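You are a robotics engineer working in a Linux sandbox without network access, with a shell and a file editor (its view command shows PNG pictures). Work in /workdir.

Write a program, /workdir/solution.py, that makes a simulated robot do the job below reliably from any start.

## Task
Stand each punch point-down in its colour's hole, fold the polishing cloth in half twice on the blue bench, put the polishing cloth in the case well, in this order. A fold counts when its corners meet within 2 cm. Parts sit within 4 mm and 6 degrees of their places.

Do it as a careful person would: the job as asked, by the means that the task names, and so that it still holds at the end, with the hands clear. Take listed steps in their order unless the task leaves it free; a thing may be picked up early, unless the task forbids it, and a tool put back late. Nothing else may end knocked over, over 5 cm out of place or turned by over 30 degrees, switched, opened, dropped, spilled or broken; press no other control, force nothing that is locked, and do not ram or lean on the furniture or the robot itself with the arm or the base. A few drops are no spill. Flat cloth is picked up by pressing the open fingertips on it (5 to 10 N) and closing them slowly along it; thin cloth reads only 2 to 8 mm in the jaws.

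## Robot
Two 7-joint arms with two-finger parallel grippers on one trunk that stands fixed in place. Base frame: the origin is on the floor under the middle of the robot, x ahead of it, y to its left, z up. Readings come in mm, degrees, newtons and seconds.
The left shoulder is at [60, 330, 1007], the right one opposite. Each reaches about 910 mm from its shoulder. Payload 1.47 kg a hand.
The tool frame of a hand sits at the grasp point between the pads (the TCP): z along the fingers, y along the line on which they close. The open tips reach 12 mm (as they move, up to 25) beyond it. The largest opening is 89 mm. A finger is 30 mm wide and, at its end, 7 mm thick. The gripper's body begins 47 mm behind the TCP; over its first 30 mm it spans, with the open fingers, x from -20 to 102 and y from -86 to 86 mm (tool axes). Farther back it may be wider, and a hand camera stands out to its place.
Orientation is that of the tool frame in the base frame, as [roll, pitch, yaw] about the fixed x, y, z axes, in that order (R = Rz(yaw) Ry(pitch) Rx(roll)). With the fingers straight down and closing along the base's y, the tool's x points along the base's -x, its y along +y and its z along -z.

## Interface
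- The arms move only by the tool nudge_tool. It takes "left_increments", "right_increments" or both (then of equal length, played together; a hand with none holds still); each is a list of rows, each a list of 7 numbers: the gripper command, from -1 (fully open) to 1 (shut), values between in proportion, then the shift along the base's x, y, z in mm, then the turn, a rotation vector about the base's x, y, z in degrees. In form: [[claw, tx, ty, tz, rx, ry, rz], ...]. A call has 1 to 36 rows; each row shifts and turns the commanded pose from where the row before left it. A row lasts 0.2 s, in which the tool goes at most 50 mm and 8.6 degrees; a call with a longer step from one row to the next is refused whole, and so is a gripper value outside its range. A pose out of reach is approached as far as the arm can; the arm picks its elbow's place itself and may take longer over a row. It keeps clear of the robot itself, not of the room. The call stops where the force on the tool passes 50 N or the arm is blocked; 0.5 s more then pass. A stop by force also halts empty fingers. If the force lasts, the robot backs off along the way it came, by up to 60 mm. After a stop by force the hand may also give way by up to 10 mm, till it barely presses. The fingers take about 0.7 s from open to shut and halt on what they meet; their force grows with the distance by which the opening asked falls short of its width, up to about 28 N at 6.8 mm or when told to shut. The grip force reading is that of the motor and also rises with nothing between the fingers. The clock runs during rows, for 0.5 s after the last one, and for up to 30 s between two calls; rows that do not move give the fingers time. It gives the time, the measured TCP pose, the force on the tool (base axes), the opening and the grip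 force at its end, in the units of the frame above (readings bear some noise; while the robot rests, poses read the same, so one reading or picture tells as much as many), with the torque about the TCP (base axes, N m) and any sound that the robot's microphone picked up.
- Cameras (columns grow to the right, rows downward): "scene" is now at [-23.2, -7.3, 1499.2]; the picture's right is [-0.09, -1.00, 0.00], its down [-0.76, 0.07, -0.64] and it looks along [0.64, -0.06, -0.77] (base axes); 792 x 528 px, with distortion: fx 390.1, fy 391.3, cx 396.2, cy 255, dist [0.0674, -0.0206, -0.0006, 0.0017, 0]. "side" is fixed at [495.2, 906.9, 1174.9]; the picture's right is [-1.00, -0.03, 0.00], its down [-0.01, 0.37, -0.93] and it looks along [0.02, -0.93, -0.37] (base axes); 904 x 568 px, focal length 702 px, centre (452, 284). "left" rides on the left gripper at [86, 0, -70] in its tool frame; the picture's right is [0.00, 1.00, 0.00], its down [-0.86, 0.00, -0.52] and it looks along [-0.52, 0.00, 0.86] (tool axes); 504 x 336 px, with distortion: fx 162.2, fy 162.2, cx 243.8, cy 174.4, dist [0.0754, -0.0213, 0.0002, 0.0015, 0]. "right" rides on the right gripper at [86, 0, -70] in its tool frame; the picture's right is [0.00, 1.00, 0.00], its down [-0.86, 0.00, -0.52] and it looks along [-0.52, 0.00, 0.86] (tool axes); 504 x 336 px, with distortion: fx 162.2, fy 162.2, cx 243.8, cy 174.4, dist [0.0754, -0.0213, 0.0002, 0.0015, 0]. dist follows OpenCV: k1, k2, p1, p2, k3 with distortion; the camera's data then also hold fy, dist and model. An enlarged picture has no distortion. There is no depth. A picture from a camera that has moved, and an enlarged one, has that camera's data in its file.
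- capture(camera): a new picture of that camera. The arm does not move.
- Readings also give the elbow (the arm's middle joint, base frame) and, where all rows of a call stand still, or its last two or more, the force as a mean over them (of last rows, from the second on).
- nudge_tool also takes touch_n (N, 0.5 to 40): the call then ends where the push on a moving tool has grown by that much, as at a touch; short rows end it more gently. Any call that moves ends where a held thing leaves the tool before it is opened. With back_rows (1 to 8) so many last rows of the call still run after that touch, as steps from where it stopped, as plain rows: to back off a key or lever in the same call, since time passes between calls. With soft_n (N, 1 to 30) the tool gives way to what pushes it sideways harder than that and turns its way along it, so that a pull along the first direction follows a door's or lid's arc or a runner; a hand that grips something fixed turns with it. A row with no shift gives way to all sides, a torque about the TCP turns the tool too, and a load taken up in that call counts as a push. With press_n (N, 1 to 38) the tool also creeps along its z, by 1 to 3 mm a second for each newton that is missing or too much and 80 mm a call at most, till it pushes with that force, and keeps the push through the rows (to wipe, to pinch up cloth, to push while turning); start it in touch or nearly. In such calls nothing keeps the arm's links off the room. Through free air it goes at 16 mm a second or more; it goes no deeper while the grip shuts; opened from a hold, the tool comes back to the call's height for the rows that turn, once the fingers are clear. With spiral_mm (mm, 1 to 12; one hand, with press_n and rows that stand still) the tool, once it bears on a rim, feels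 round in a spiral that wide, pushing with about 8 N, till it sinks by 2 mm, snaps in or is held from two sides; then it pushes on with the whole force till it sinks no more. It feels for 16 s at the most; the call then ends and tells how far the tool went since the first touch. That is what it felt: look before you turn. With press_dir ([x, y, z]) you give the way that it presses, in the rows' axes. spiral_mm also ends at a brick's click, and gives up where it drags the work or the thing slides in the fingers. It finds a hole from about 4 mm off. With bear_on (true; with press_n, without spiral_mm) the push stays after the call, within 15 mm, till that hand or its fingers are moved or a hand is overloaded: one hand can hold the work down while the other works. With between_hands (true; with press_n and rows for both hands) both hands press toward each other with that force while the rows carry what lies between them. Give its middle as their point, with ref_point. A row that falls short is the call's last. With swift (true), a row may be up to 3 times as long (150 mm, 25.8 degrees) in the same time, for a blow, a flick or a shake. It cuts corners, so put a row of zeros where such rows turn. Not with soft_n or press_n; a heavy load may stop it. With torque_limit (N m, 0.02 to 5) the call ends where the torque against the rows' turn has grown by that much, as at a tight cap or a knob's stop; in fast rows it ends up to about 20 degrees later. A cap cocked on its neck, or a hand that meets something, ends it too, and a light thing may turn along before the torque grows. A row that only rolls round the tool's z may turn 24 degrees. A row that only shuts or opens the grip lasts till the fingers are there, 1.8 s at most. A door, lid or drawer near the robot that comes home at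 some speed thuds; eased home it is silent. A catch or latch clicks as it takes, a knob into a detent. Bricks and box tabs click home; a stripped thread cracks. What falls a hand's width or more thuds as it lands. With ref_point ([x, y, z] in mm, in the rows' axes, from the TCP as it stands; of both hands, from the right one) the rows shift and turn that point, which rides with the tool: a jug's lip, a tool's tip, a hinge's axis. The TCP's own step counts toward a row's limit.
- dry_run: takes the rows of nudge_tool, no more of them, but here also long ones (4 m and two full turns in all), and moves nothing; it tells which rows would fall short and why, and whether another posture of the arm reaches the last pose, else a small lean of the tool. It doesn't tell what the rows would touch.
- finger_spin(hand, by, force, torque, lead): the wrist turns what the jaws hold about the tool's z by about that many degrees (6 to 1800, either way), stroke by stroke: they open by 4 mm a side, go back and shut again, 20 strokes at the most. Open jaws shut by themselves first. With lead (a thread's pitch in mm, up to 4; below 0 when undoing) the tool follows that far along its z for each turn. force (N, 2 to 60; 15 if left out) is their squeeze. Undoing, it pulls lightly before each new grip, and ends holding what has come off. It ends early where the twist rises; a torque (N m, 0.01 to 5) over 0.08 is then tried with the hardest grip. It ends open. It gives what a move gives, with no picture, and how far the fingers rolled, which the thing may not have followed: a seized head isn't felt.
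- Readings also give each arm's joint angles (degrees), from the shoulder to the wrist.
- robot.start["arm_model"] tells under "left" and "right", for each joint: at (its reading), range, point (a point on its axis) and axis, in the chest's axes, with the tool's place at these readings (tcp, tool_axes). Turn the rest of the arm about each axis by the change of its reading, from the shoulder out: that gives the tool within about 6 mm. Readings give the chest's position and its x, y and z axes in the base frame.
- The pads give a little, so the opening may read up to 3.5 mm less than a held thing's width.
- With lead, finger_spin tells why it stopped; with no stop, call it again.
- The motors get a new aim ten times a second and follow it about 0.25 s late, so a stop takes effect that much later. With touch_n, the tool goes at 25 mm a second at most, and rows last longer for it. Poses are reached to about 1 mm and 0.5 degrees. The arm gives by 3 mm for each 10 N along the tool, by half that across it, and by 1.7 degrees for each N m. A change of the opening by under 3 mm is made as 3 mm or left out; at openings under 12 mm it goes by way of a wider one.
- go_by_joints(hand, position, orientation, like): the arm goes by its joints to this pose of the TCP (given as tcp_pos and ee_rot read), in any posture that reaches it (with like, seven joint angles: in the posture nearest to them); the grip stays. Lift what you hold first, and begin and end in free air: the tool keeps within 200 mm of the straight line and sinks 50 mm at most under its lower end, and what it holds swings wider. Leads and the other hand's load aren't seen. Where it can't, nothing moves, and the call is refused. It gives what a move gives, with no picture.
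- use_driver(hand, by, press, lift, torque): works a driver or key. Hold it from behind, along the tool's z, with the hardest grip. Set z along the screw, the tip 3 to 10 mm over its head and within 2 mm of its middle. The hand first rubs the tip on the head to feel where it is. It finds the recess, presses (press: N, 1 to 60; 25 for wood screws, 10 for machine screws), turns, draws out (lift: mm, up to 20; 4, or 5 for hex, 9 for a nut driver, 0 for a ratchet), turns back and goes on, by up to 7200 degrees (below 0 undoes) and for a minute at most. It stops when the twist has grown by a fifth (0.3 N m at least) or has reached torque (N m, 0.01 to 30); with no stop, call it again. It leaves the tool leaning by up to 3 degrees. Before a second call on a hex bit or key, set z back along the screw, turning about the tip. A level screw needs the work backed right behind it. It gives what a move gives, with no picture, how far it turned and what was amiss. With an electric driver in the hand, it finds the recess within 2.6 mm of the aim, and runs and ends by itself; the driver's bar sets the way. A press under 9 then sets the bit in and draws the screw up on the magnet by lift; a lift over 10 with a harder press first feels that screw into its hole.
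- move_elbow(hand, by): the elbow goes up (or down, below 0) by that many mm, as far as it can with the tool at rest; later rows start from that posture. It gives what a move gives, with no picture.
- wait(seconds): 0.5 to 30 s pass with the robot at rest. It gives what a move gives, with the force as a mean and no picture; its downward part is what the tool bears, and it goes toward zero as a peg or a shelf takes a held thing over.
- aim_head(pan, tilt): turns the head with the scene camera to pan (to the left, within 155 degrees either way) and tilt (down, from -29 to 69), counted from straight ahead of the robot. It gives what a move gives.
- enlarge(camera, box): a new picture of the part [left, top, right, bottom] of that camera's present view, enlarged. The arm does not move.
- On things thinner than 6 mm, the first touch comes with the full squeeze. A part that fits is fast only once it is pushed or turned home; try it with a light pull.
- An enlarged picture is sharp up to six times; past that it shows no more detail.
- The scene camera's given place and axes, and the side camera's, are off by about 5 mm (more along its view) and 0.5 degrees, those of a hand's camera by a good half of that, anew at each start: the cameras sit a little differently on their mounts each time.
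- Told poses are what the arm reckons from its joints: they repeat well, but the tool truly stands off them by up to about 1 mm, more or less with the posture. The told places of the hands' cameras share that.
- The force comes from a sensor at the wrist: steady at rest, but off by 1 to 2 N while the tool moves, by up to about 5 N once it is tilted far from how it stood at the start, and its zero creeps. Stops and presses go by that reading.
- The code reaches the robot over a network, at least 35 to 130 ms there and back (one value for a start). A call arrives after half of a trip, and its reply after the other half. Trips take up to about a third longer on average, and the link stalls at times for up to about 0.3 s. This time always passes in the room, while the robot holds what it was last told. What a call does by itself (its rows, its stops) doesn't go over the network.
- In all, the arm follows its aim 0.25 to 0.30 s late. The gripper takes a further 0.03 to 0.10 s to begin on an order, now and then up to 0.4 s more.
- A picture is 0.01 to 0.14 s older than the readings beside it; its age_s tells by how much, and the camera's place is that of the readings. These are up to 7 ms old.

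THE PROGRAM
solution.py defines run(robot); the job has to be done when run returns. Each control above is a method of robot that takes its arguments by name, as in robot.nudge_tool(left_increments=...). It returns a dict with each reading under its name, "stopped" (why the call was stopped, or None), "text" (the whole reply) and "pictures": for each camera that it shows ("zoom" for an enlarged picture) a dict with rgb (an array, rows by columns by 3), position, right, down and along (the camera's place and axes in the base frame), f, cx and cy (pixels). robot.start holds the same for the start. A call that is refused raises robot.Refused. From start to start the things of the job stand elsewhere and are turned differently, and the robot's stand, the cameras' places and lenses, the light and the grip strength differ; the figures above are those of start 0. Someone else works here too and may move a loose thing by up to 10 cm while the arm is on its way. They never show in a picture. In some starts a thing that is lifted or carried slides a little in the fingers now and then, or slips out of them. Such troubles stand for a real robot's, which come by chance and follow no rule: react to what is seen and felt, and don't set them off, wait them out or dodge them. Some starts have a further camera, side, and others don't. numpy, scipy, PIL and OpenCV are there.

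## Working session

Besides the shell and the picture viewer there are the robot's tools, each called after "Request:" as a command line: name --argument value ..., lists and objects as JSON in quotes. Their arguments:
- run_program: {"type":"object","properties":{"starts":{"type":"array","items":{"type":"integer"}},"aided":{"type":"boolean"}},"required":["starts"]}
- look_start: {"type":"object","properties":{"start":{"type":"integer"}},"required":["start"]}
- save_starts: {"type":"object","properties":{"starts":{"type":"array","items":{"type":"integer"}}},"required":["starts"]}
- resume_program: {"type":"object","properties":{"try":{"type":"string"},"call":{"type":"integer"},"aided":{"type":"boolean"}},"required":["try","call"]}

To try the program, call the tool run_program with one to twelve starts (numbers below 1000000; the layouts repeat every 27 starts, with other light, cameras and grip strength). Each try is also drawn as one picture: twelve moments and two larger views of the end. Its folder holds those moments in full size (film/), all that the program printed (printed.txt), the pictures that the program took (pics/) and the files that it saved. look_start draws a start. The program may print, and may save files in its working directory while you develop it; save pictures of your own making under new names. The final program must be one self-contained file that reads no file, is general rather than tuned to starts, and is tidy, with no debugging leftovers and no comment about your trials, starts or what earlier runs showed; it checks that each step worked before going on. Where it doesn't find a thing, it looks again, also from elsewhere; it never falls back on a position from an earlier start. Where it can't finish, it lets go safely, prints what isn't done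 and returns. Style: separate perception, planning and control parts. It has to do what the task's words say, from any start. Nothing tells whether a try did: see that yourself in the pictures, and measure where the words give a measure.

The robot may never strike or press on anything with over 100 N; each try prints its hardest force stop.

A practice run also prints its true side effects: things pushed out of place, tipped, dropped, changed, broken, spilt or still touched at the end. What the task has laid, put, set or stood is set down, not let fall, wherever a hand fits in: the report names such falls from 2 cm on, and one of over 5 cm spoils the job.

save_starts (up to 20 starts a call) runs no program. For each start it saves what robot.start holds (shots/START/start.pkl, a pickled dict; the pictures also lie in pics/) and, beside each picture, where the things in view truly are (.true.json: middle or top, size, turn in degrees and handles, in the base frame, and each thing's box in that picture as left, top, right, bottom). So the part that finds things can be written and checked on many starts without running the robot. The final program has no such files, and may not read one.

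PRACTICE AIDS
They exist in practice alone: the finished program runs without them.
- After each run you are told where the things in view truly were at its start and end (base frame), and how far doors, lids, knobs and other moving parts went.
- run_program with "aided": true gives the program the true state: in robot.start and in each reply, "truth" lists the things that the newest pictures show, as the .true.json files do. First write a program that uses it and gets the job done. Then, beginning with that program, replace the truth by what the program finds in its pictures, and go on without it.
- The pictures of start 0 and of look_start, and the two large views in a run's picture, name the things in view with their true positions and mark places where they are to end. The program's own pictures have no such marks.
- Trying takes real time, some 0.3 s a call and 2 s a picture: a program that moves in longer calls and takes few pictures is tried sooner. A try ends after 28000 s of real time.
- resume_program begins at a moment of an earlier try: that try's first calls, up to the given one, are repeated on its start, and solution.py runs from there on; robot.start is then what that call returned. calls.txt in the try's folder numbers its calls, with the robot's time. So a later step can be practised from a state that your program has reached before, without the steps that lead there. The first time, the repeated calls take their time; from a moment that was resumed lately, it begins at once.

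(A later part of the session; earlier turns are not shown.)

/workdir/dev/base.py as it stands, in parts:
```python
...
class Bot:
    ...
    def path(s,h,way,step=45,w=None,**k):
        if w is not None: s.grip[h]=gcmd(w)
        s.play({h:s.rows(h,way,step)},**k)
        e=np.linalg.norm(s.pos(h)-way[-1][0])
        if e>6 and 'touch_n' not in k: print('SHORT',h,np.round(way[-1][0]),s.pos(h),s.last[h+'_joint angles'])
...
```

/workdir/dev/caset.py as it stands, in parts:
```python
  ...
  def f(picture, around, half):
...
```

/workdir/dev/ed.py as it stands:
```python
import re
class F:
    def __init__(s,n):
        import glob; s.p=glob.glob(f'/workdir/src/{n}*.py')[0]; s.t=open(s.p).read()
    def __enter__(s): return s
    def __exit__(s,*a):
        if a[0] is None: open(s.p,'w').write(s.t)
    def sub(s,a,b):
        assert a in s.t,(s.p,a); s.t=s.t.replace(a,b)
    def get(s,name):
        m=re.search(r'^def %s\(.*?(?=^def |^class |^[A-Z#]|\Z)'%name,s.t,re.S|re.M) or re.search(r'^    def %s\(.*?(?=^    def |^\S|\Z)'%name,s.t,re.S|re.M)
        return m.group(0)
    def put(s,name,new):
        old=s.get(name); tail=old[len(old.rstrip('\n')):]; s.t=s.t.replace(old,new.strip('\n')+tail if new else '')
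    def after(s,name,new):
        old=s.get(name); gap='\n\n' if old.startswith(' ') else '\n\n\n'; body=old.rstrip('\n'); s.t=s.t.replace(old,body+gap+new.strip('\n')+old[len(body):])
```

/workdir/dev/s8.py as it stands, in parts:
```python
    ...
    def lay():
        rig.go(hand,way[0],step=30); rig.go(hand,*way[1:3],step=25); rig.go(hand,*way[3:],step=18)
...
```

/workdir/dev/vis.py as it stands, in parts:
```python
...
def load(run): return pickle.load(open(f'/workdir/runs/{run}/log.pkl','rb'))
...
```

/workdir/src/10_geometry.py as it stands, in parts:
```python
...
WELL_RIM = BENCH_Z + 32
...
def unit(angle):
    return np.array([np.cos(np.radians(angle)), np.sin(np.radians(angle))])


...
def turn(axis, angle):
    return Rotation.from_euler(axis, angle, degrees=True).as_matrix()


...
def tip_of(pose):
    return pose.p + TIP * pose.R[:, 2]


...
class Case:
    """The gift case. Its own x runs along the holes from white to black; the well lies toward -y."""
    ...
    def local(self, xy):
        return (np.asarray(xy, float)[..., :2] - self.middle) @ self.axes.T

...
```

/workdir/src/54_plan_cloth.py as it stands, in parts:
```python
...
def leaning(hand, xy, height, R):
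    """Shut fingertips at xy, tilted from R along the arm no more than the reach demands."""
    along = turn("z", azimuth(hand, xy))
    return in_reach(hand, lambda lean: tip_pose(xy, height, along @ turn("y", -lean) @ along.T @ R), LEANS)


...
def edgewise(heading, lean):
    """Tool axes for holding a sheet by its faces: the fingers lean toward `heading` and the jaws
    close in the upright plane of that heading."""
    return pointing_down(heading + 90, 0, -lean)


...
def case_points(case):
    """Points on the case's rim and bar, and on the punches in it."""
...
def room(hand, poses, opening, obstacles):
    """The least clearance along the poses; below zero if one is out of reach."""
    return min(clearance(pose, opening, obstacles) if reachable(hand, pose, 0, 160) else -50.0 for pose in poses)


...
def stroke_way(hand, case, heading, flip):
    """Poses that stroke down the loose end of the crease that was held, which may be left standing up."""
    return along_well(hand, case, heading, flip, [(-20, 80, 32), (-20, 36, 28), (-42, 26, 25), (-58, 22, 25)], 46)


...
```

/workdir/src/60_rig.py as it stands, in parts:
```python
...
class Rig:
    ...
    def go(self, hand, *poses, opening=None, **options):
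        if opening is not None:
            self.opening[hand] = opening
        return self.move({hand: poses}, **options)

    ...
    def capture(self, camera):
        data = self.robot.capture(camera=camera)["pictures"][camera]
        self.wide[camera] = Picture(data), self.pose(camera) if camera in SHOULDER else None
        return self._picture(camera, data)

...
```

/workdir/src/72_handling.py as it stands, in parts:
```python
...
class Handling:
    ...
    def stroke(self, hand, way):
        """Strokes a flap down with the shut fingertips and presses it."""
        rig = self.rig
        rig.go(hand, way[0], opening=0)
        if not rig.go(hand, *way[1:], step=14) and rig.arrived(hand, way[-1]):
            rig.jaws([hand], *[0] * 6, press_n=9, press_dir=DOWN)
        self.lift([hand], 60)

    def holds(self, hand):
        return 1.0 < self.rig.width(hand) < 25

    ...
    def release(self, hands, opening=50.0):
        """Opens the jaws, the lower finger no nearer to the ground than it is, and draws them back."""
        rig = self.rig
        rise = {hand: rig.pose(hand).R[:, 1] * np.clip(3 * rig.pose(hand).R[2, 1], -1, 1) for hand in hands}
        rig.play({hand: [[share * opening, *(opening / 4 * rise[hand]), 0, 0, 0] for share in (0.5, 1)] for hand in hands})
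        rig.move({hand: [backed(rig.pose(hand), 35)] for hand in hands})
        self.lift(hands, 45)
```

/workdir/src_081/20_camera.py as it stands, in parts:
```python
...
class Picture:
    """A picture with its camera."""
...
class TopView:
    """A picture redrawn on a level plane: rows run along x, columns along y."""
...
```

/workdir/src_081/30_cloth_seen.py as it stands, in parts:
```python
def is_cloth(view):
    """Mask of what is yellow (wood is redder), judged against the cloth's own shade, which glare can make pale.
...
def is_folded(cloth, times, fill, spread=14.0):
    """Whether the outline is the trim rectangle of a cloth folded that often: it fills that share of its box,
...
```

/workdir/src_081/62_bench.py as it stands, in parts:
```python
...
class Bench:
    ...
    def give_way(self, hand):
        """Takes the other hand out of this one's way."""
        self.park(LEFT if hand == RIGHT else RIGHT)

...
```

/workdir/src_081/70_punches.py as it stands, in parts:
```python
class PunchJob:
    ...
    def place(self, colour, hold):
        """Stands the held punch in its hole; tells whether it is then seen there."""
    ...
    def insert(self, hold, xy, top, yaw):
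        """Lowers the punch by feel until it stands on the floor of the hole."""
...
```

Request:
resume_program --try "081_start231" --call 294 --aided true

```text
start 231: the program ran to its end; ended at 547 s after 23 calls; force stops 0; side effects: ps cloth is still touched; picture: runs/088_start231/film.png
truly, at the start (base frame, mm): gift case middle [594.0, 2.0, 771.0], turned 172.0 degrees; white grip punch middle [614.0, -276.0, 802.0], turned -72.0 degrees; yellow grip punch middle [496.0, -313.0, 804.0], turned -72.0 degrees; orange grip punch middle [674.0, -257.0, 806.0], turned -72.0 degrees; red grip punch middle [555.0, -295.0, 808.0], turned -72.0 degrees; pink grip punch middle [703.0, -248.0, 810.0], turned -72.0 degrees; purple grip punch middle [467.0, -323.0, 812.0], turned -72.0 degrees; blue grip punch middle [585.0, -285.0, 814.0], turned -72.0 degrees; green grip punch middle [644.0, -266.0, 816.0], turned -72.0 degrees; black grip punch middle [526.0, -304.0, 818.0], turned -72.0 degrees; polishing cloth middle [478.0, 325.0, 758.0], its own corners [[505.0, 393.0, 742.0], [584.0, 325.0, 753.0], [535.0, 239.0, 749.0], [368.0, 356.0, 741.0]], 37% lying open; blue bench top [755.0, 150.0, 740.0], turned -90.0 degrees; case well top [596.0, 21.0, 746.0], turned 172.0 degrees; tempering block middle [585.0, -285.0, 771.0], turned 18.0 degrees
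truly, at the end (base frame, mm): gift case middle [594.0, 2.0, 771.0], turned 172.0 degrees; white grip punch middle [704.0, -108.0, 802.0], turned -79.0 degrees; yellow grip punch middle [674.0, -104.0, 804.0], turned -56.0 degrees; orange grip punch middle [643.0, -100.0, 806.0], turned -64.0 degrees; red grip punch middle [612.0, -95.0, 808.0], turned -64.0 degrees; pink grip punch middle [581.0, -92.0, 810.0], turned -65.0 degrees; purple grip punch middle [551.0, -87.0, 812.0], turned -55.0 degrees; blue grip punch middle [520.0, -83.0, 814.0], turned -64.0 degrees; green grip punch middle [490.0, -79.0, 816.0], turned -64.0 degrees; black grip punch middle [458.0, -75.0, 818.0], turned -49.0 degrees; polishing cloth middle [601.0, 23.0, 755.0], its own corners [[671.0, 85.0, 751.0], [687.0, 69.0, 750.0], [682.0, 81.0, 750.0], [679.0, 70.0, 748.0]], 25% lying open; blue bench top [755.0, 150.0, 740.0], turned -90.0 degrees; case well top [596.0, 21.0, 746.0], turned 172.0 degrees; tempering block middle [585.0, -285.0, 771.0], turned 18.0 degrees
regrip 7 gap 22 (64,73,11) (77,68,9) (75,68,7) (72,52,7) top 46.0 w 6.1
regrip+lay 12 gap 17 (67,73,11) (80,66,9) (79,67,9) (76,58,7) top 43.0 w 6.1
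reverse lean 17 gap 18 (65,73,12) (81,63,10) (75,69,9) (73,61,7) top 44.0 w 4.6
level+shake 23 gap 22 (64,73,11) (82,60,10) (76,71,10) (74,60,8) top 44.0 w 4.2
sim 546.6 real 259 calls 23
```

```bash
cd /workdir; for d in runs/075_* runs/081_*; do echo "== $d"; awk '/tent/{f=1} /lay /{f=0} f' $d/printed.txt | grep -E "tent|cloth|folded|page" | sed -E 's/\| open [0-9.]+//; s/cloth \[[^]]*\]//; s/ [0-9]+,[0-9]+,.*//; s/^#[0-9]+ [0-9]+//; s/tent .*/TENT/; s/, [23][0-9][0-9]//g' | tr '\n' ';' | sed 's/TENT/\nT/g; s/  */ /g' | cut -c1-420; echo; done
```

```text
== runs/075_start190
 
T; top 17 d [5, 8] [3, 1, 1, 3] ; folded? [5.9, 7.5] 0.952; top 17 d [5, 8] [3, 1, 1, 3] ; top 13 d [5, 8] [3, 1, 1, 3] ; top 11 d [7, 7] [3, 1, -12, -8] ; page 294.1 14.6 0.9; top 16 d [3, 4, 4, 5, 7, 9]; top 15 d [3, 4, 4, 5, 7, 9]; folded? [1.9, 3.3] 0.977;

== runs/075_start192
 
T; top 17 d [6, 7] [4, 1, 1, 3] ; folded? [3.4, 5.7] 0.979; top 16 d [6, 7] [4, 1, 1, 3] ; top 13 d [6, 7] [4, 1, 1, 3] ; top 13 d [6, 6] [4, 1, -8, -7] ; page 296.0 14.9 -0.3; top 15 d [2, 5, 5, 6, 8, 9]; top 13 d [2, 5, 5, 6, 7, 9]; folded? [4.7, 6.0] 0.975;

== runs/075_start193
 
T; top 18 d [5, 10] [1, 3, 2, 1] ; folded? [5.7, 7.0] 0.967; top 18 d [5, 10] [1, 3, 2, 1] ; top 15 d [5, 8] [1, 3, 2, 1] ; top 14 d [5, 12] [-11, -6, 2, 1] ; page 295.3 14.7 -0.3; top 14 d [3, 5, 5, 7, 8, 11]; top 14 d [3, 5, 6, 7, 8, 11]; folded? [4.4, 4.4] 0.974;

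== runs/075_start195
 
T; top 17 d [3, 5] [2, 1, 1, 3] ; folded? [2.8, 6.8] 0.969; top 17 d [3, 5] [2, 1, 1, 3] ; top 16 d [4, 4] [2, 1, 1, 3] ; top 14 d [4, 5] [2, 1, -13, -11] ; page 293.2 15.5 0.2; top 17 d [3, 6, 7, 8, 8, 10]; top 14 d [3, 6, 7, 7, 8, 9]; folded? [2.1, 3.5] 0.974;

== runs/075_start200
 
T; top 18 d [7, 8] [5, 1, 1, 2] ; folded? [5.4, 5.7] 0.963; top 18 d [7, 7] [5, 1, 1, 3] ; top 14 d [6, 7] [5, 1, 1, 3] ; top 13 d [7, 8] [5, 1, -8, -7] ; page 292.1 13.2 -0.7; top 17 d [4, 4, 6, 9, 11, 13]; top 16 d [4, 4, 5, 8, 11, 12]; folded? [4.0, 5.1] 0.975;

== runs/075_start202
 
T; top 19 d [6, 16] [1, 1, 1, 1] ; folded? [5.7, 6.6] 0.962; top 19 d [7, 17] [1, 1, 1, 1] ; top 19 d [6, 15] [2, 1, 1, 1] ; top 19 d [6, 14] [2, 1, -11, -9] ; page 291.4 17.5 1.2; top 28 d [1, 6, 7, 10, 13, 14]; top 19 d [2, 6, 8, 10, 14, 14]; folded? [2.5, 5.0] 0.975;

== runs/075_start203
 
T; top 18 d [4, 6] [5, 1, 1, 2] ; folded? [5.7, 3.2] 0.963; top 19 d [6, 7] [5, 1, 1, 2] ; top 15 d [4, 7] [5, 1, 1, 3] ; top 16 d [5, 6] [5, 1, -13, -10] ; page 292.1 18.0 0.3; top 18 d [5, 5, 6, 9, 11, 12]; top 16 d [3, 4, 6, 6, 9, 10]; folded? [-0.9, 3.9] 0.970;

== runs/075_start206
 
T; top 18 d [5, 6] [1, 1, 1, 3] ; folded? [5.4, 5.3] 0.963; top 17 d [5, 8] [1, 1, 1, 3] ; top 14 d [3, 6] [2, 1, 1, 3] ; top 14 d [5, 7] [2, 1, -12, -10] ; page 293.7 15.5 0.1; top 17 d [2, 5, 5, 6, 6, 7]; top 11 d [2, 4, 5, 6, 7, 7]; folded? [2.3, 6.6] 0.974;

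== runs/075_start208
 
T; top 19 d [6, 7] [6, 1, 1, 3] ; folded? [4.3, 5.0] 0.959; top 19 d [7, 8] [6, 1, 1, 3] ; top 16 d [4, 7] [6, 1, 1, 3] ; top 16 d [5, 7] [6, 1, -8, -7] ; page 293.2 13.7 -1.7; top 16 d [1, 5, 5, 7, 7, 10]; top 16 d [2, 4, 5, 6, 6, 9]; folded? [1.6, 3.2] 0.973;

== runs/075_start210

== runs/075_start211
 
T; top 14 d [6, 6] [1, 3, 4, 4] ; folded? [4.9, 7.2] 0.963; top 12 d [6, 6] [1, 3, 4, 4] ; top 6 d [5, 5] [1, 3, 4, 4] ; top 7 d [6, 8] [-11, -8, 4, 4] ; page 293.9 13.6 -0.3; top 18 d [2, 5, 5, 10, 14, 15]; top 16 d [3, 3, 5, 10, 13, 14]; folded? [2.1, 3.9] 0.967;

== runs/075_start213
 
T; top 22 d [8, 38] [1, 1, 1, 1] ; folded? [1.1, 4.1] 0.940; top 22 d [7, 37] [1, 1, 1, 1] ; top 18 d [6, 37] [1, 1, 1, 1] ; top 16 d [6, 41] [1, 1, -18, -8] ; page 288.5 17.7 1.0; top 19 d [5, 5, 6, 12, 14, 15]; top 19 d [5, 5, 6, 11, 14, 14]; folded? [3.5, 5.0] 0.972;

== runs/081_start210
 
T; top 15 d [6, 7] [1, 3, 2, 1] ; folded? [3.1, 6.6] 0.970; top 16 d [7, 7] [1, 3, 2, 1] ; top 10 d [6, 6] [1, 3, 2, 1] ; top 11 d [6, 8] [-11, -8, 2, 1] ; page 293.6 13.2 -0.8; top 15 d [5, 5, 5, 7, 8, 10]; top 15 d [5, 5, 5, 7, 9, 10]; folded? [3.3, 3.6] 0.980;

== runs/081_start216
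 
T; top 17 d [6, 6] [3, 1, 1, 3] ; folded? [2.5, 4.7] 0.971; top 17 d [5, 6] [2, 1, 1, 3] ; top 16 d [5, 5] [3, 1, 1, 3] ; top 15 d [5, 5] [3, 1, -10, -8] ; page 293.8 16.0 0.2; top 17 d [2, 4, 4, 5, 7, 8]; top 13 d [3, 4, 4, 5, 7, 7]; folded? [4.6, 7.8] 0.970;

== runs/081_start218
 
T; top 18 d [5, 8] [3, 1, 1, 3] ; folded? [4.9, 5.5] 0.965; top 19 d [5, 9] [3, 1, 1, 3] ; top 17 d [5, 8] [3, 1, 1, 3] ; top 17 d [6, 7] [3, 1, -9, -9] ; page 293.5 14.8 0.3; top 15 d [5, 5, 6, 6, 9, 9]; top 15 d [5, 5, 6, 6, 9, 9]; folded? [4.7, 5.1] 0.971;

== runs/081_start221
 
T; top 17 d [7, 8] [7, 1, 1, 3] ; folded? [4.7, 4.9] 0.966; top 17 d [7, 9] [7, 1, 1, 3] ; top 14 d [7, 9] [7, 1, 1, 3] ; top 13 d [6, 9] [7, 1, -10, -10] ; page 292.6 13.6 -0.2; top 16 d [4, 5, 6, 7, 10, 12]; top 16 d [4, 4, 6, 7, 9, 11]; folded? [1.9, 3.1] 0.975; 
T; top 19 d [4, 9] [7, 1, 1, 7] ; folded? [4.6, 5.0] 0.955; top 19 d [4, 8] [6, 1, 1, 6] ; top 15 d [5, 8] [6, 2, 1, 7] ; top 17 d [5, 9] [7, -7, -11, 7] ; page 290.6 16.0 0.2; top 17 d [2, 9, 9, 12, 14, 15]; top 17 d [2, 9, 9, 11, 13, 14]; folded? [2.1, 5.2] 0.961;

== runs/081_start224
 
T; top 18 d [8, 18] [1, 2, 4, 1] ; folded? [3.8, 0.7] 0.971; top 17 d [8, 23] [1, 2, 4, 1] ; top 17 d [7, 25] [1, 2, 3, 1] ; top 15 d [15, 27] [-15, -8, 4, 1] ; page 290.0 11.7 0.3; top 19 d [9, 11, 11, 20, 21, 26]; top 19 d [9, 11, 11, 20, 21, 26]; folded? [3.8, 8.1] 0.948; 
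T; top 17 d [7, 9] [1, 2, 4, 1] ; folded? [4.6, 5.7] 0.964; top 17 d [7, 8] [1, 2, 4, 1] ; top 14 d [7, 8] [1, 2, 5, 1] ; top 14 d [8, 8] [-12, -10, 5, 1] ; page 296.1 15.4 -0.7; top 16 d [5, 5, 6, 7, 9, 12]; top 16 d [6, 6, 6, 7, 9, 12]; folded? [1.6, 2.6] 0.977;

== runs/081_start228
 
T; top 19 d [8, 10] [3, 1, 1, 1] ; folded? [2.6, 7.6] 0.975; top 19 d [9, 10] [3, 1, 1, 1] ; top 17 d [7, 9] [3, 1, 1, 1] ; top 17 d [5, 9] [3, 1, -11, -12] ; page 294.4 14.5 -1.7; top 18 d [5, 8, 11, 11, 12, 15]; top 16 d [3, 9, 10, 11, 11, 13]; folded? [2.6, 5.9] 0.972;

== runs/081_start231
 
T; top 17 d [6, 7] [1, 3, 5, 4] ; folded? [4.8, 6.8] 0.967; top 16 d [6, 7] [1, 3, 5, 4] ; top 12 d [6, 7] [1, 3, 5, 5] ; top 13 d [6, 9] [-12, -9, 5, 4] ; page 294.7 14.8 0.5; top 15 d [4, 5, 6, 6, 9, 10]; top 14 d [4, 5, 6, 7, 8, 10]; folded? [3.1, 3.6] 0.979;

== runs/081_start234
 
T; top 17 d [5, 7] [1, 3, 3, 2] ; folded? [5.6, 7.8] 0.968; top 17 d [5, 7] [1, 3, 3, 2] ; top 10 d [4, 6] [1, 3, 3, 2] ; top 10 d [4, 16] [-15, -4, 3, 2] ; page 294.4 12.9 -0.2; top 15 d [4, 5, 5, 9, 10, 11]; top 15 d [4, 4, 5, 9, 10, 11]; folded? [2.3, 4.8] 0.974;

== runs/081_start235
 
T; top 18 d [7, 8] [4, 1, 1, 3] ; folded? [5.9, 7.6] 0.960; top 18 d [6, 8] [4, 1, 1, 3] ; top 16 d [5, 8] [4, 1, 1, 3] ; top 15 d [5, 8] [4, 1, -9, -8] ; page 294.5 14.8 -0.4; top 16 d [4, 4, 6, 7, 8, 11]; top 16 d [4, 4, 6, 7, 8, 11]; folded? [3.3, 6.0] 0.978;

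== runs/081_start236
 
T; top 17 d [5, 6] [5, 1, 1, 3] ; folded? [3.4, 5.3] 0.969; top 17 d [5, 7] [5, 1, 1, 3] ; top 15 d [4, 7] [5, 1, 1, 3] ; top 14 d [6, 7] [5, 1, -12, -8] ; page 293.8 16.1 2.1; top 14 d [4, 5, 5, 6, 8, 9]; top 14 d [4, 4, 5, 5, 7, 9]; folded? [2.7, 4.0] 0.977;

== runs/081_start237
 
T; top 16 d [5, 8] [4, 1, 1, 3] ; folded? [5.8, 7.2] 0.961; top 17 d [5, 9] [5, 1, 1, 3] ; top 14 d [5, 10] [5, 1, 1, 3] ; top 13 d [5, 9] [5, 1, -11, -10] ; page 295.3 15.5 0.3; top 16 d [4, 4, 4, 6, 7, 7]; top 13 d [4, 4, 4, 7, 7, 8]; folded? [2.6, 5.5] 0.974;

== runs/081_start242
 
T; top 18 d [5, 8] [6, 1, 1, 3] ; folded? [5.8, 5.8] 0.965; top 18 d [5, 8] [5, 1, 1, 3] ; top 15 d [4, 8] [6, 1, 1, 3] ; top 14 d [3, 8] [6, 1, -13, -12] ; page 293.7 16.9 0.2; top 16 d [5, 5, 6, 6, 8, 9]; top 15 d [5, 6, 6, 7, 7, 9]; folded? [2.1, 4.9] 0.974;
```

```bash
cd /workdir; python - <<'E'
import sys; sys.path.insert(0,'dev')
from ed import F
with F('54') as f:
    f.put('along_well','')
    f.put('stroke_way','')
    f.put('lay_way','''
def lay_way(hand, case, heading, flip, start):
    """Poses that lower the folded cloth's free end outside that end of the well which lies toward `heading`
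    (in the case's frame), and draw it in over the wall, so that all its layers trail; set down upright, a corner
    would buckle. With a flip of 180 degrees it comes to lie on its other face."""
    heading += case.angle
    stations = [(start - 20, 290, 45), (start, 205, 55), (start, 148, 58), (112, 141, 56), (86, 114, 54), (58, 77, 50),
                (0, 40, 44), (-30, 26, 42), (-52, 19, 42)]
    return [leaning(hand, case.well + along * unit(heading), height, edgewise(heading, lean) @ turn("z", flip))
            for along, height, lean in stations]


def take_up_way(hand, way):
    """Poses that lift the cloth off the end of that way again."""
    return [leaning(hand, tip_of(pose), height, way[-1].R) for pose, height in ((way[-2], 70), (way[-4], 200))]
''')
    f.sub("return cost, free, Lay(hand, way, stroke_way(hand, case, heading, flip))","return cost, free, (hand, way)")
    f.sub('''
Lay = namedtuple("Lay", "hand way stroke")
''','')
    f.sub('''"""The ways to lay the cloth along the well that leave the hand room, the best first: with the held edge
    as level as can be and the fingers leaning toward the free end."""''','''"""Each (hand, way) for laying the cloth along the well that leaves the hand room. The best comes first:
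    its held edge is as level as can be, and the fingers lean toward the free end."""''')
with F('72') as f:
    f.put('stroke','')
with F('30') as f:
    f.after('is_folded','''
def is_humped(picture, case, toward):
    """Whether cloth that lies in the well stands as high as the rim beside the bar, in the half toward that place.
    The picture is one from low over the opposite wall."""
    view = TopView(picture, case.well, 150, WELL_RIM)
    along, across = case.local(view.xy[is_cloth(view)]).T
    note("hump", np.count_nonzero((along * np.sign(case.local(toward)[0]) > 20) & (np.abs(across + 15) < 20)))
    return np.count_nonzero((along * np.sign(case.local(toward)[0]) > 20) & (np.abs(across + 15) < 20)) > 100
''')
with F('74') as f:
    f.sub("hand, way, stroke = lays","hand, way = lays")
    f.sub('''        if hands.lay(hand, way):
            hands.release([hand])
            if room(hand, stroke, 0, case_points(bench.case)) > 6:
                hands.stroke(hand, stroke)
        elif hands.holds(hand):
''','''        laid = hands.lay(hand, way)
        if laid and is_humped(rig.capture(hand), bench.case, way[2].p):
            rig.go(hand, *take_up_way(hand, way), step=25)
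            laid = hands.lay(hand, way)
        if laid:
            hands.release([hand])
        elif hands.holds(hand):
''')
    f.sub('''"""Takes the square by its last crease and lays it in the well; tells whether it lies there as it should."""''','''"""Takes the square by its last crease and lays it in the well; tells whether it lies there as it should.
        A pleat that has drawn the layers apart is evened out by laying it once more."""''')
    f.sub("is_folded(bench.cloth, 2, 0.93)","is_folded(bench.cloth, 2, 0.954)")
    f.sub("0.955 if self.hangings else 0.925","0.955 if self.hangings else 0.944")
    f.sub("elif len(self.hangings) > 3 + np.argmax([0] + [area // 5000 for _, area in self.hangings]):","elif self.folds == 2 or self.hangs_in_vain():")
    f.sub('''        self.hangings = []
        bench.give_way(hand)
        for force''','''        self.folds, self.hangings = 0, []
        bench.give_way(hand)
        for force''')
    f.after('do','''
    def hangs_in_vain(self):
        """Whether several hangings in a row have not spread the cloth any wider."""
        return len(self.hangings) > 3 + np.argmax([0] + [area // 5000 for _, area in self.hangings])
''')
E
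python - <<'E'
import sys; sys.path.insert(0,'dev')
exec(open('dev/lib.py').read())
note=lambda *a:print(*a)
import pickle
case=Case([581.9,-94.4],172.4)
for r in ('084','086','088'):
    L=pickle.load(open(f'runs/{r}_start231/log.pkl','rb'))
    for e in L:
        if e['cam']=='left' and (e['tag']=='endview' or e['n']==2): print(r,e['n'],is_humped(Picture(e['pic']),case,[736,0]))
E
cat src/74_cloth.py | sed -n 1,45p; cat src/90_run.py src/70_punches.py
```

```text
hump 1192
084 2 True
hump 1123
086 2 True
hump 1032
086 5 True
hump 1187
086 6 True
hump 661
086 18 True
hump 990
086 24 True
hump 877
086 30 True
hump 785
086 35 True
hump 890
086 40 True
hump 1019
086 45 True
hump 1037
086 50 True
hump 1124
088 2 True
hump 1170
088 6 True
hump 1231
088 7 True
hump 874
088 12 True
hump 1285
088 17 True
hump 1081
088 23 True


class ClothJob:
    """Spreads the cloth out, folds it twice and lays it in the well."""

    MOST_STEPS = 40

    def __init__(self, rig, bench):
        self.rig, self.bench, self.hands = rig, bench, Handling(rig)
        self.folds = 0          # how many folds have been made, if the outline bears them out
        self.crease = None      # the way that the first crease faces
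        self.hangings = []      # of the present run of them: (side of the corner, area afterward)
        self.leeway = 0.0       # how much thicker a hold may be, after some have been given up
        self.mislaid = 0        # how often the arm has not got through the way into the well
        self.begun = False

    def do(self):
        """Takes the step that the cloth's present shape calls for, until it lies in the well."""
        bench, self.begun = self.bench, True
        bench.locate_case(LEFT)
        bench.locate_cloth()
        for _ in range(self.MOST_STEPS):
            if self.folds == 2 and is_folded(bench.cloth, 2, 0.954):
                if self.stow():
                    return
            elif self.folds and is_folded(bench.cloth, 1, 0.955 if self.hangings else 0.944):
                self.fold_again()
            elif is_flat(bench.cloth):
                self.fold_once()
            elif self.folds == 2 or self.hangs_in_vain():
                self.fetch(bench.cloth)
                bench.give_way(LEFT)
                bench.locate_cloth()
            else:
                self.hang()
        raise Failed("the cloth is not folded and in the well")

    def hangs_in_vain(self):
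        """Whether several hangings in a row have not spread the cloth any wider."""
        return len(self.hangings) > 3 + np.argmax([0] + [area // 5000 for _, area in self.hangings])

    def shove(self, goal, by=0.0, radius=250.0):
        """Slides the cloth as a whole, so that its middle comes to the goal."""
        bench = self.bench
        way = plan_shove(bench.cloth.centre, np.asarray(goal, float), by, case_points(bench.case))


def run(robot):
    rig = Rig(robot)
    bench = Bench(rig)
    punches, cloth = PunchJob(rig, bench), ClothJob(rig, bench)
    stowed = False
    try:
        bench.survey()
        punches.do()
        bench.park(RIGHT)
        cloth.do()
        stowed = True
    except (Failed, robot.Refused) as trouble:
        print("Trouble:", trouble)
        with suppress(robot.Refused):
            (cloth if cloth.begun else punches).let_go()
    for hand in (LEFT, RIGHT):
        with suppress(robot.Refused):
            bench.park(hand)
    undone = [f"the {colour} punch is not in its hole" for colour in COLOURS if colour not in bench.placed]
    undone += [] if stowed else ["the cloth does not lie folded in the well"]
    print("Not done: " + "; ".join(undone) if undone else "Done.")


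class PunchJob:
    """Moves the punches from the rack into their holes, longest first, with the right hand."""

    APPROACH_OPENING = 30.0
    MOST_TRIES = 12

    def __init__(self, rig, bench):
        self.rig, self.bench = rig, bench
        self.tries = dict.fromkeys(COLOURS, 0)

    def do(self):
        """Goes on until every punch has been seen in its hole, or has been given up."""
        bench = self.bench
        bench.locate_rack()
        while (colour := self.next_colour()) is not None:
            self.tries[colour] += 1
            try:
                if self.transfer(colour):
                    bench.placed.append(colour)
                else:
                    self.recover(colour)
            except Failed as trouble:
                print("Trouble:", trouble)
                self.tries[colour] += self.MOST_TRIES // 2
                self.let_go()

    def next_colour(self):
        """Punches in wrong holes come first, those whose own holes are free foremost; then the longest."""
        bench = self.bench
        waiting = [colour for colour in COLOURS if colour not in bench.placed and self.tries[colour] < self.MOST_TRIES]
        return max(waiting, default=None, key=lambda colour: (
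            all(length(xy - bench.case.hole(colour)) > 10 for xy in bench.strays.values()),
            colour in bench.strays, PUNCH_LENGTH[colour]))

    def recover(self, colour):
        """After a mishap, sees to it that the punch stands in some hole, and that its place is known."""
        rig, bench = self.rig, self.bench
        self.let_go()
        near = tip_of(rig.pose(RIGHT))
        bench.locate_rack()
        if colour not in bench.rack.punches:
            bench.check_holes(colour)
            if colour not in bench.standing():
                Rescue(rig, bench).do(colour, near)
                bench.park(LEFT)
                bench.park(RIGHT)
                bench.locate_rack()

    def let_go(self):
        """Lowers a punch that is still in a hand onto the well's floor, where it cannot roll away."""
        rig = self.rig
        for hand in filter(rig.holds_punch, (LEFT, RIGHT)):
            above = leaning(hand, self.bench.case.well, SWING_HEIGHT - BENCH_Z - 40, rig.pose(hand).R)
            rig.go(hand, rig.raised(hand, above.p[2] - rig.pose(hand).p[2]), above, Pose(above.p - [0, 0, 130], above.R))
            rig.go(hand, rig.raised(hand, -150), touch_n=5)
            rig.jaws([hand], 40)

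    def holding(self):
        return self.rig.holds_punch(RIGHT)

    def transfer(self, colour):
        bench = self.bench
        row = Rack(bench.case.middle, bench.case.angle, bench.strays) if colour in bench.strays else bench.rack
        if colour not in row.punches:
            return False
        others = punch_points({other: xy for other, xy in bench.standing().items() if other != colour})
        hold = plan_hold(colour, row, bench.case, others)
        if hold is None:
            raise Failed(f"the {colour} punch or its hole is out of reach")
        note(colour, hold)
        return self.pick(colour, hold, row.punches[colour], yaw_at_rack(hold, colour, row, others)[1]) and self.place(colour, hold)

    def see_punch(self, colour, xy, reach):
        points = np.r_[circle(xy, 16 + reach, head_height(colour)), circle(xy, 16 + reach, HOLE_TOP)]
        return find_punch(self.rig.look(RIGHT, points), colour, xy, reach)

    def pick(self, colour, hold, near, yaw):
        """Takes the punch that stands near that place, and lifts it clear."""
        rig, top = self.rig, head_height(colour)
        if not self.bench.travel(RIGHT, hold.pose(near, top + hold.depth + 15, yaw), opening=self.APPROACH_OPENING):
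            self.bench.park(RIGHT)
            return False
        xy = self.see_punch(colour, near, 7)
        note(" hover", None if xy is None else xy - near)
        if xy is None:
            return False
        grasp, clear = hold.pose(xy, top, yaw), hold.pose(xy, CARRY_HEIGHT + PUNCH_LENGTH[colour], yaw)
        rig.go(RIGHT, hold.pose(xy, top + hold.depth + 5, yaw), grasp, touch_n=8)
        if not rig.arrived(RIGHT, grasp, 3):
            return False
        rig.jaws([RIGHT], 0)
        if self.holding():
            rig.go(RIGHT, clear, step=25)
        if not rig.arrived(RIGHT, clear, 6):
            if self.holding():
                rig.go(RIGHT, grasp, touch_n=8)
            rig.jaws([RIGHT], FINGER_ROOM)
            return False
        for row in (self.bench.rack.punches, self.bench.strays):
            row.pop(colour, None)
        return self.holding()

    def carry(self, colour, hold, yaw):
        """Takes the punch to above its hole; tells whether the arm got there."""
        rig, bench, case = self.rig, self.bench, self.bench.case
        route = carry_route(hold.axis(rig.pose(RIGHT)), case.hole(colour),
                            [bench.rack[:2], (case.middle, case.angle)], bench.standing().values())
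        yaws = [yaw_of(rig.pose(RIGHT).R)] * (len(route) > 2) + [yaw] * len(route)
        way = [hold.pose(xy, CARRY_HEIGHT + PUNCH_LENGTH[colour], y) for xy, y in zip(route, yaws)]
        rig.go(RIGHT, *way, step=35)
        return rig.arrived(RIGHT, way[-1], 5)

    def place(self, colour, hold):
        """Stands the held punch in its hole; tells whether it is then seen there."""
        rig, bench, top, just_located = self.rig, self.bench, head_height(colour), False
        for _ in range(5):
            near = bench.case.hole(colour)
            yaw = yaw_at_case(hold, colour, bench.case, punch_points(bench.standing()))[1]
            if yaw is None:
                return False
            arrived = self.carry(colour, hold, yaw)
            if not self.holding():
                return False
            if not arrived:
                note("carry short", colour)
                bench.park(RIGHT)
                continue
            spot = spot_for_look(hold, near, yaw, bench.standing().values())
            if length(spot - near) > 1:
                rig.go(RIGHT, hold.pose(spot, CARRY_HEIGHT + PUNCH_LENGTH[colour], yaw), step=35)
            picture = rig.look(RIGHT, circle(near, 32, HOLE_TOP))
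            hole = find_hole(picture, colour, near, 9)
            note(" over", None if hole is None else hole - near, colour)
            if just_located and hole is None:
                hole = near
            if hole is None or not (just_located or shows_ring(picture, colour, hole)):
                bench.locate_case(RIGHT)
                rig.go(RIGHT, hold.pose(bench.case.hole(colour), SWING_HEIGHT, yaw))
                just_located = True
            elif self.insert(hold, hole, top, yaw):
                rig.jaws([RIGHT], FINGER_ROOM)
                rig.go(RIGHT, hold.pose(hole, top + hold.depth + 25, yaw), step=30)
                bench.case = Case(bench.case.middle + hole - near, bench.case.angle)
                seen = self.see_punch(colour, hole, 5)
                note(" done", None if seen is None else seen - hole, colour)
                return seen is not None
            else:
                rig.go(RIGHT, hold.pose(hole, CARRY_HEIGHT + PUNCH_LENGTH[colour], yaw), step=25)
        return False

    def insert(self, hold, xy, top, yaw):
        """Lowers the punch by feel until it stands on the floor of the hole."""
        rig = self.rig
        seated = hold.pose(xy, top, yaw)
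        rig.go(RIGHT, hold.pose(xy, top + HOLE_TOP - HOLE_FLOOR + 10, yaw))
        free, aim, searched = rig.force(RIGHT), seated.p - [0, 0, 3], False
        for _ in range(5):
            before = rig.pose(RIGHT).p[2]
            rig.go(RIGHT, Pose(aim, seated.R), touch_n=7)
            above, push = rig.pose(RIGHT).p[2] - seated.p[2], rig.force(RIGHT) - free
            note(" insert", round(above, 1), push)
            stuck = before - rig.pose(RIGHT).p[2] < 2
            if not self.holding():
                return False
            if above < 4 or (stuck and above < 22):
                return True
            if stuck and searched:
                return False
            if stuck:
                rig.go(RIGHT, rig.raised(RIGHT, 2))
                rig.jaws([RIGHT], 0, 0, press_n=8, press_dir=DOWN, spiral_mm=4)
                note(" spiral", rig.pose(RIGHT).p - seated.p)
                aim[:2], searched = rig.pose(RIGHT).p[:2], True
            else:
                aim[:2] += np.clip(0.3 * push[:2], -1.5, 1.5)
        return False
```

```bash
cd /workdir; python - <<'E'
import sys; sys.path.insert(0,'dev')
from ed import F
with F('30') as f:
    f.sub('''    note("hump", np.count_nonzero((along * np.sign(case.local(toward)[0]) > 20) & (np.abs(across + 15) < 20)))
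    return np.count_nonzero((along * np.sign(case.local(toward)[0]) > 20) & (np.abs(across + 15) < 20)) > 100
''','''    beside_bar = (along * np.sign(case.local(toward)[0]) > 20) & (np.abs(across + 15) < 20)
    note("hump", beside_bar.sum())
    return beside_bar.sum() > 150
''')
E
cat > final.sh <<'E'
#!/bin/bash
cd /workdir
cat src/*.py | grep -v '^\s*note(' > solution.py
python -m pyflakes solution.py; python -m py_compile solution.py; grep -n "note(" solution.py; awk 'length>124{print FILENAME": "FNR": "length}' solution.py; wc -l solution.py
python - <<'P'
import re
t=open('/workdir/solution.py').read()
for n in set(re.findall(r'^\s*(?:def|class) (\w+)',t,re.M))|set(re.findall(r'^\s*([A-Z][A-Z_]+) =',t,re.M)):
    if len(re.findall(r'\b%s\b'%n,t))<2 and not n.startswith('__') and n!='run': print('unused',n)
P
E
chmod +x final.sh; ./final.sh; python -c "import pyflakes; print('pyflakes ok')"
```

```text
solution.py: 464: 129
solution.py: 487: 125
solution.py: 982: 130
solution.py: 1807: 131
solution.py: 2262: 130
2286 solution.py
python3.13: No module named pyflakes
Traceback (most recent call last):
  File "<string>", line 1, in <module>
    import pyflakes; print('pyflakes ok')
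    ^^^^^^^^^^^^^^^
ModuleNotFoundError: No module named 'pyflakes'
```

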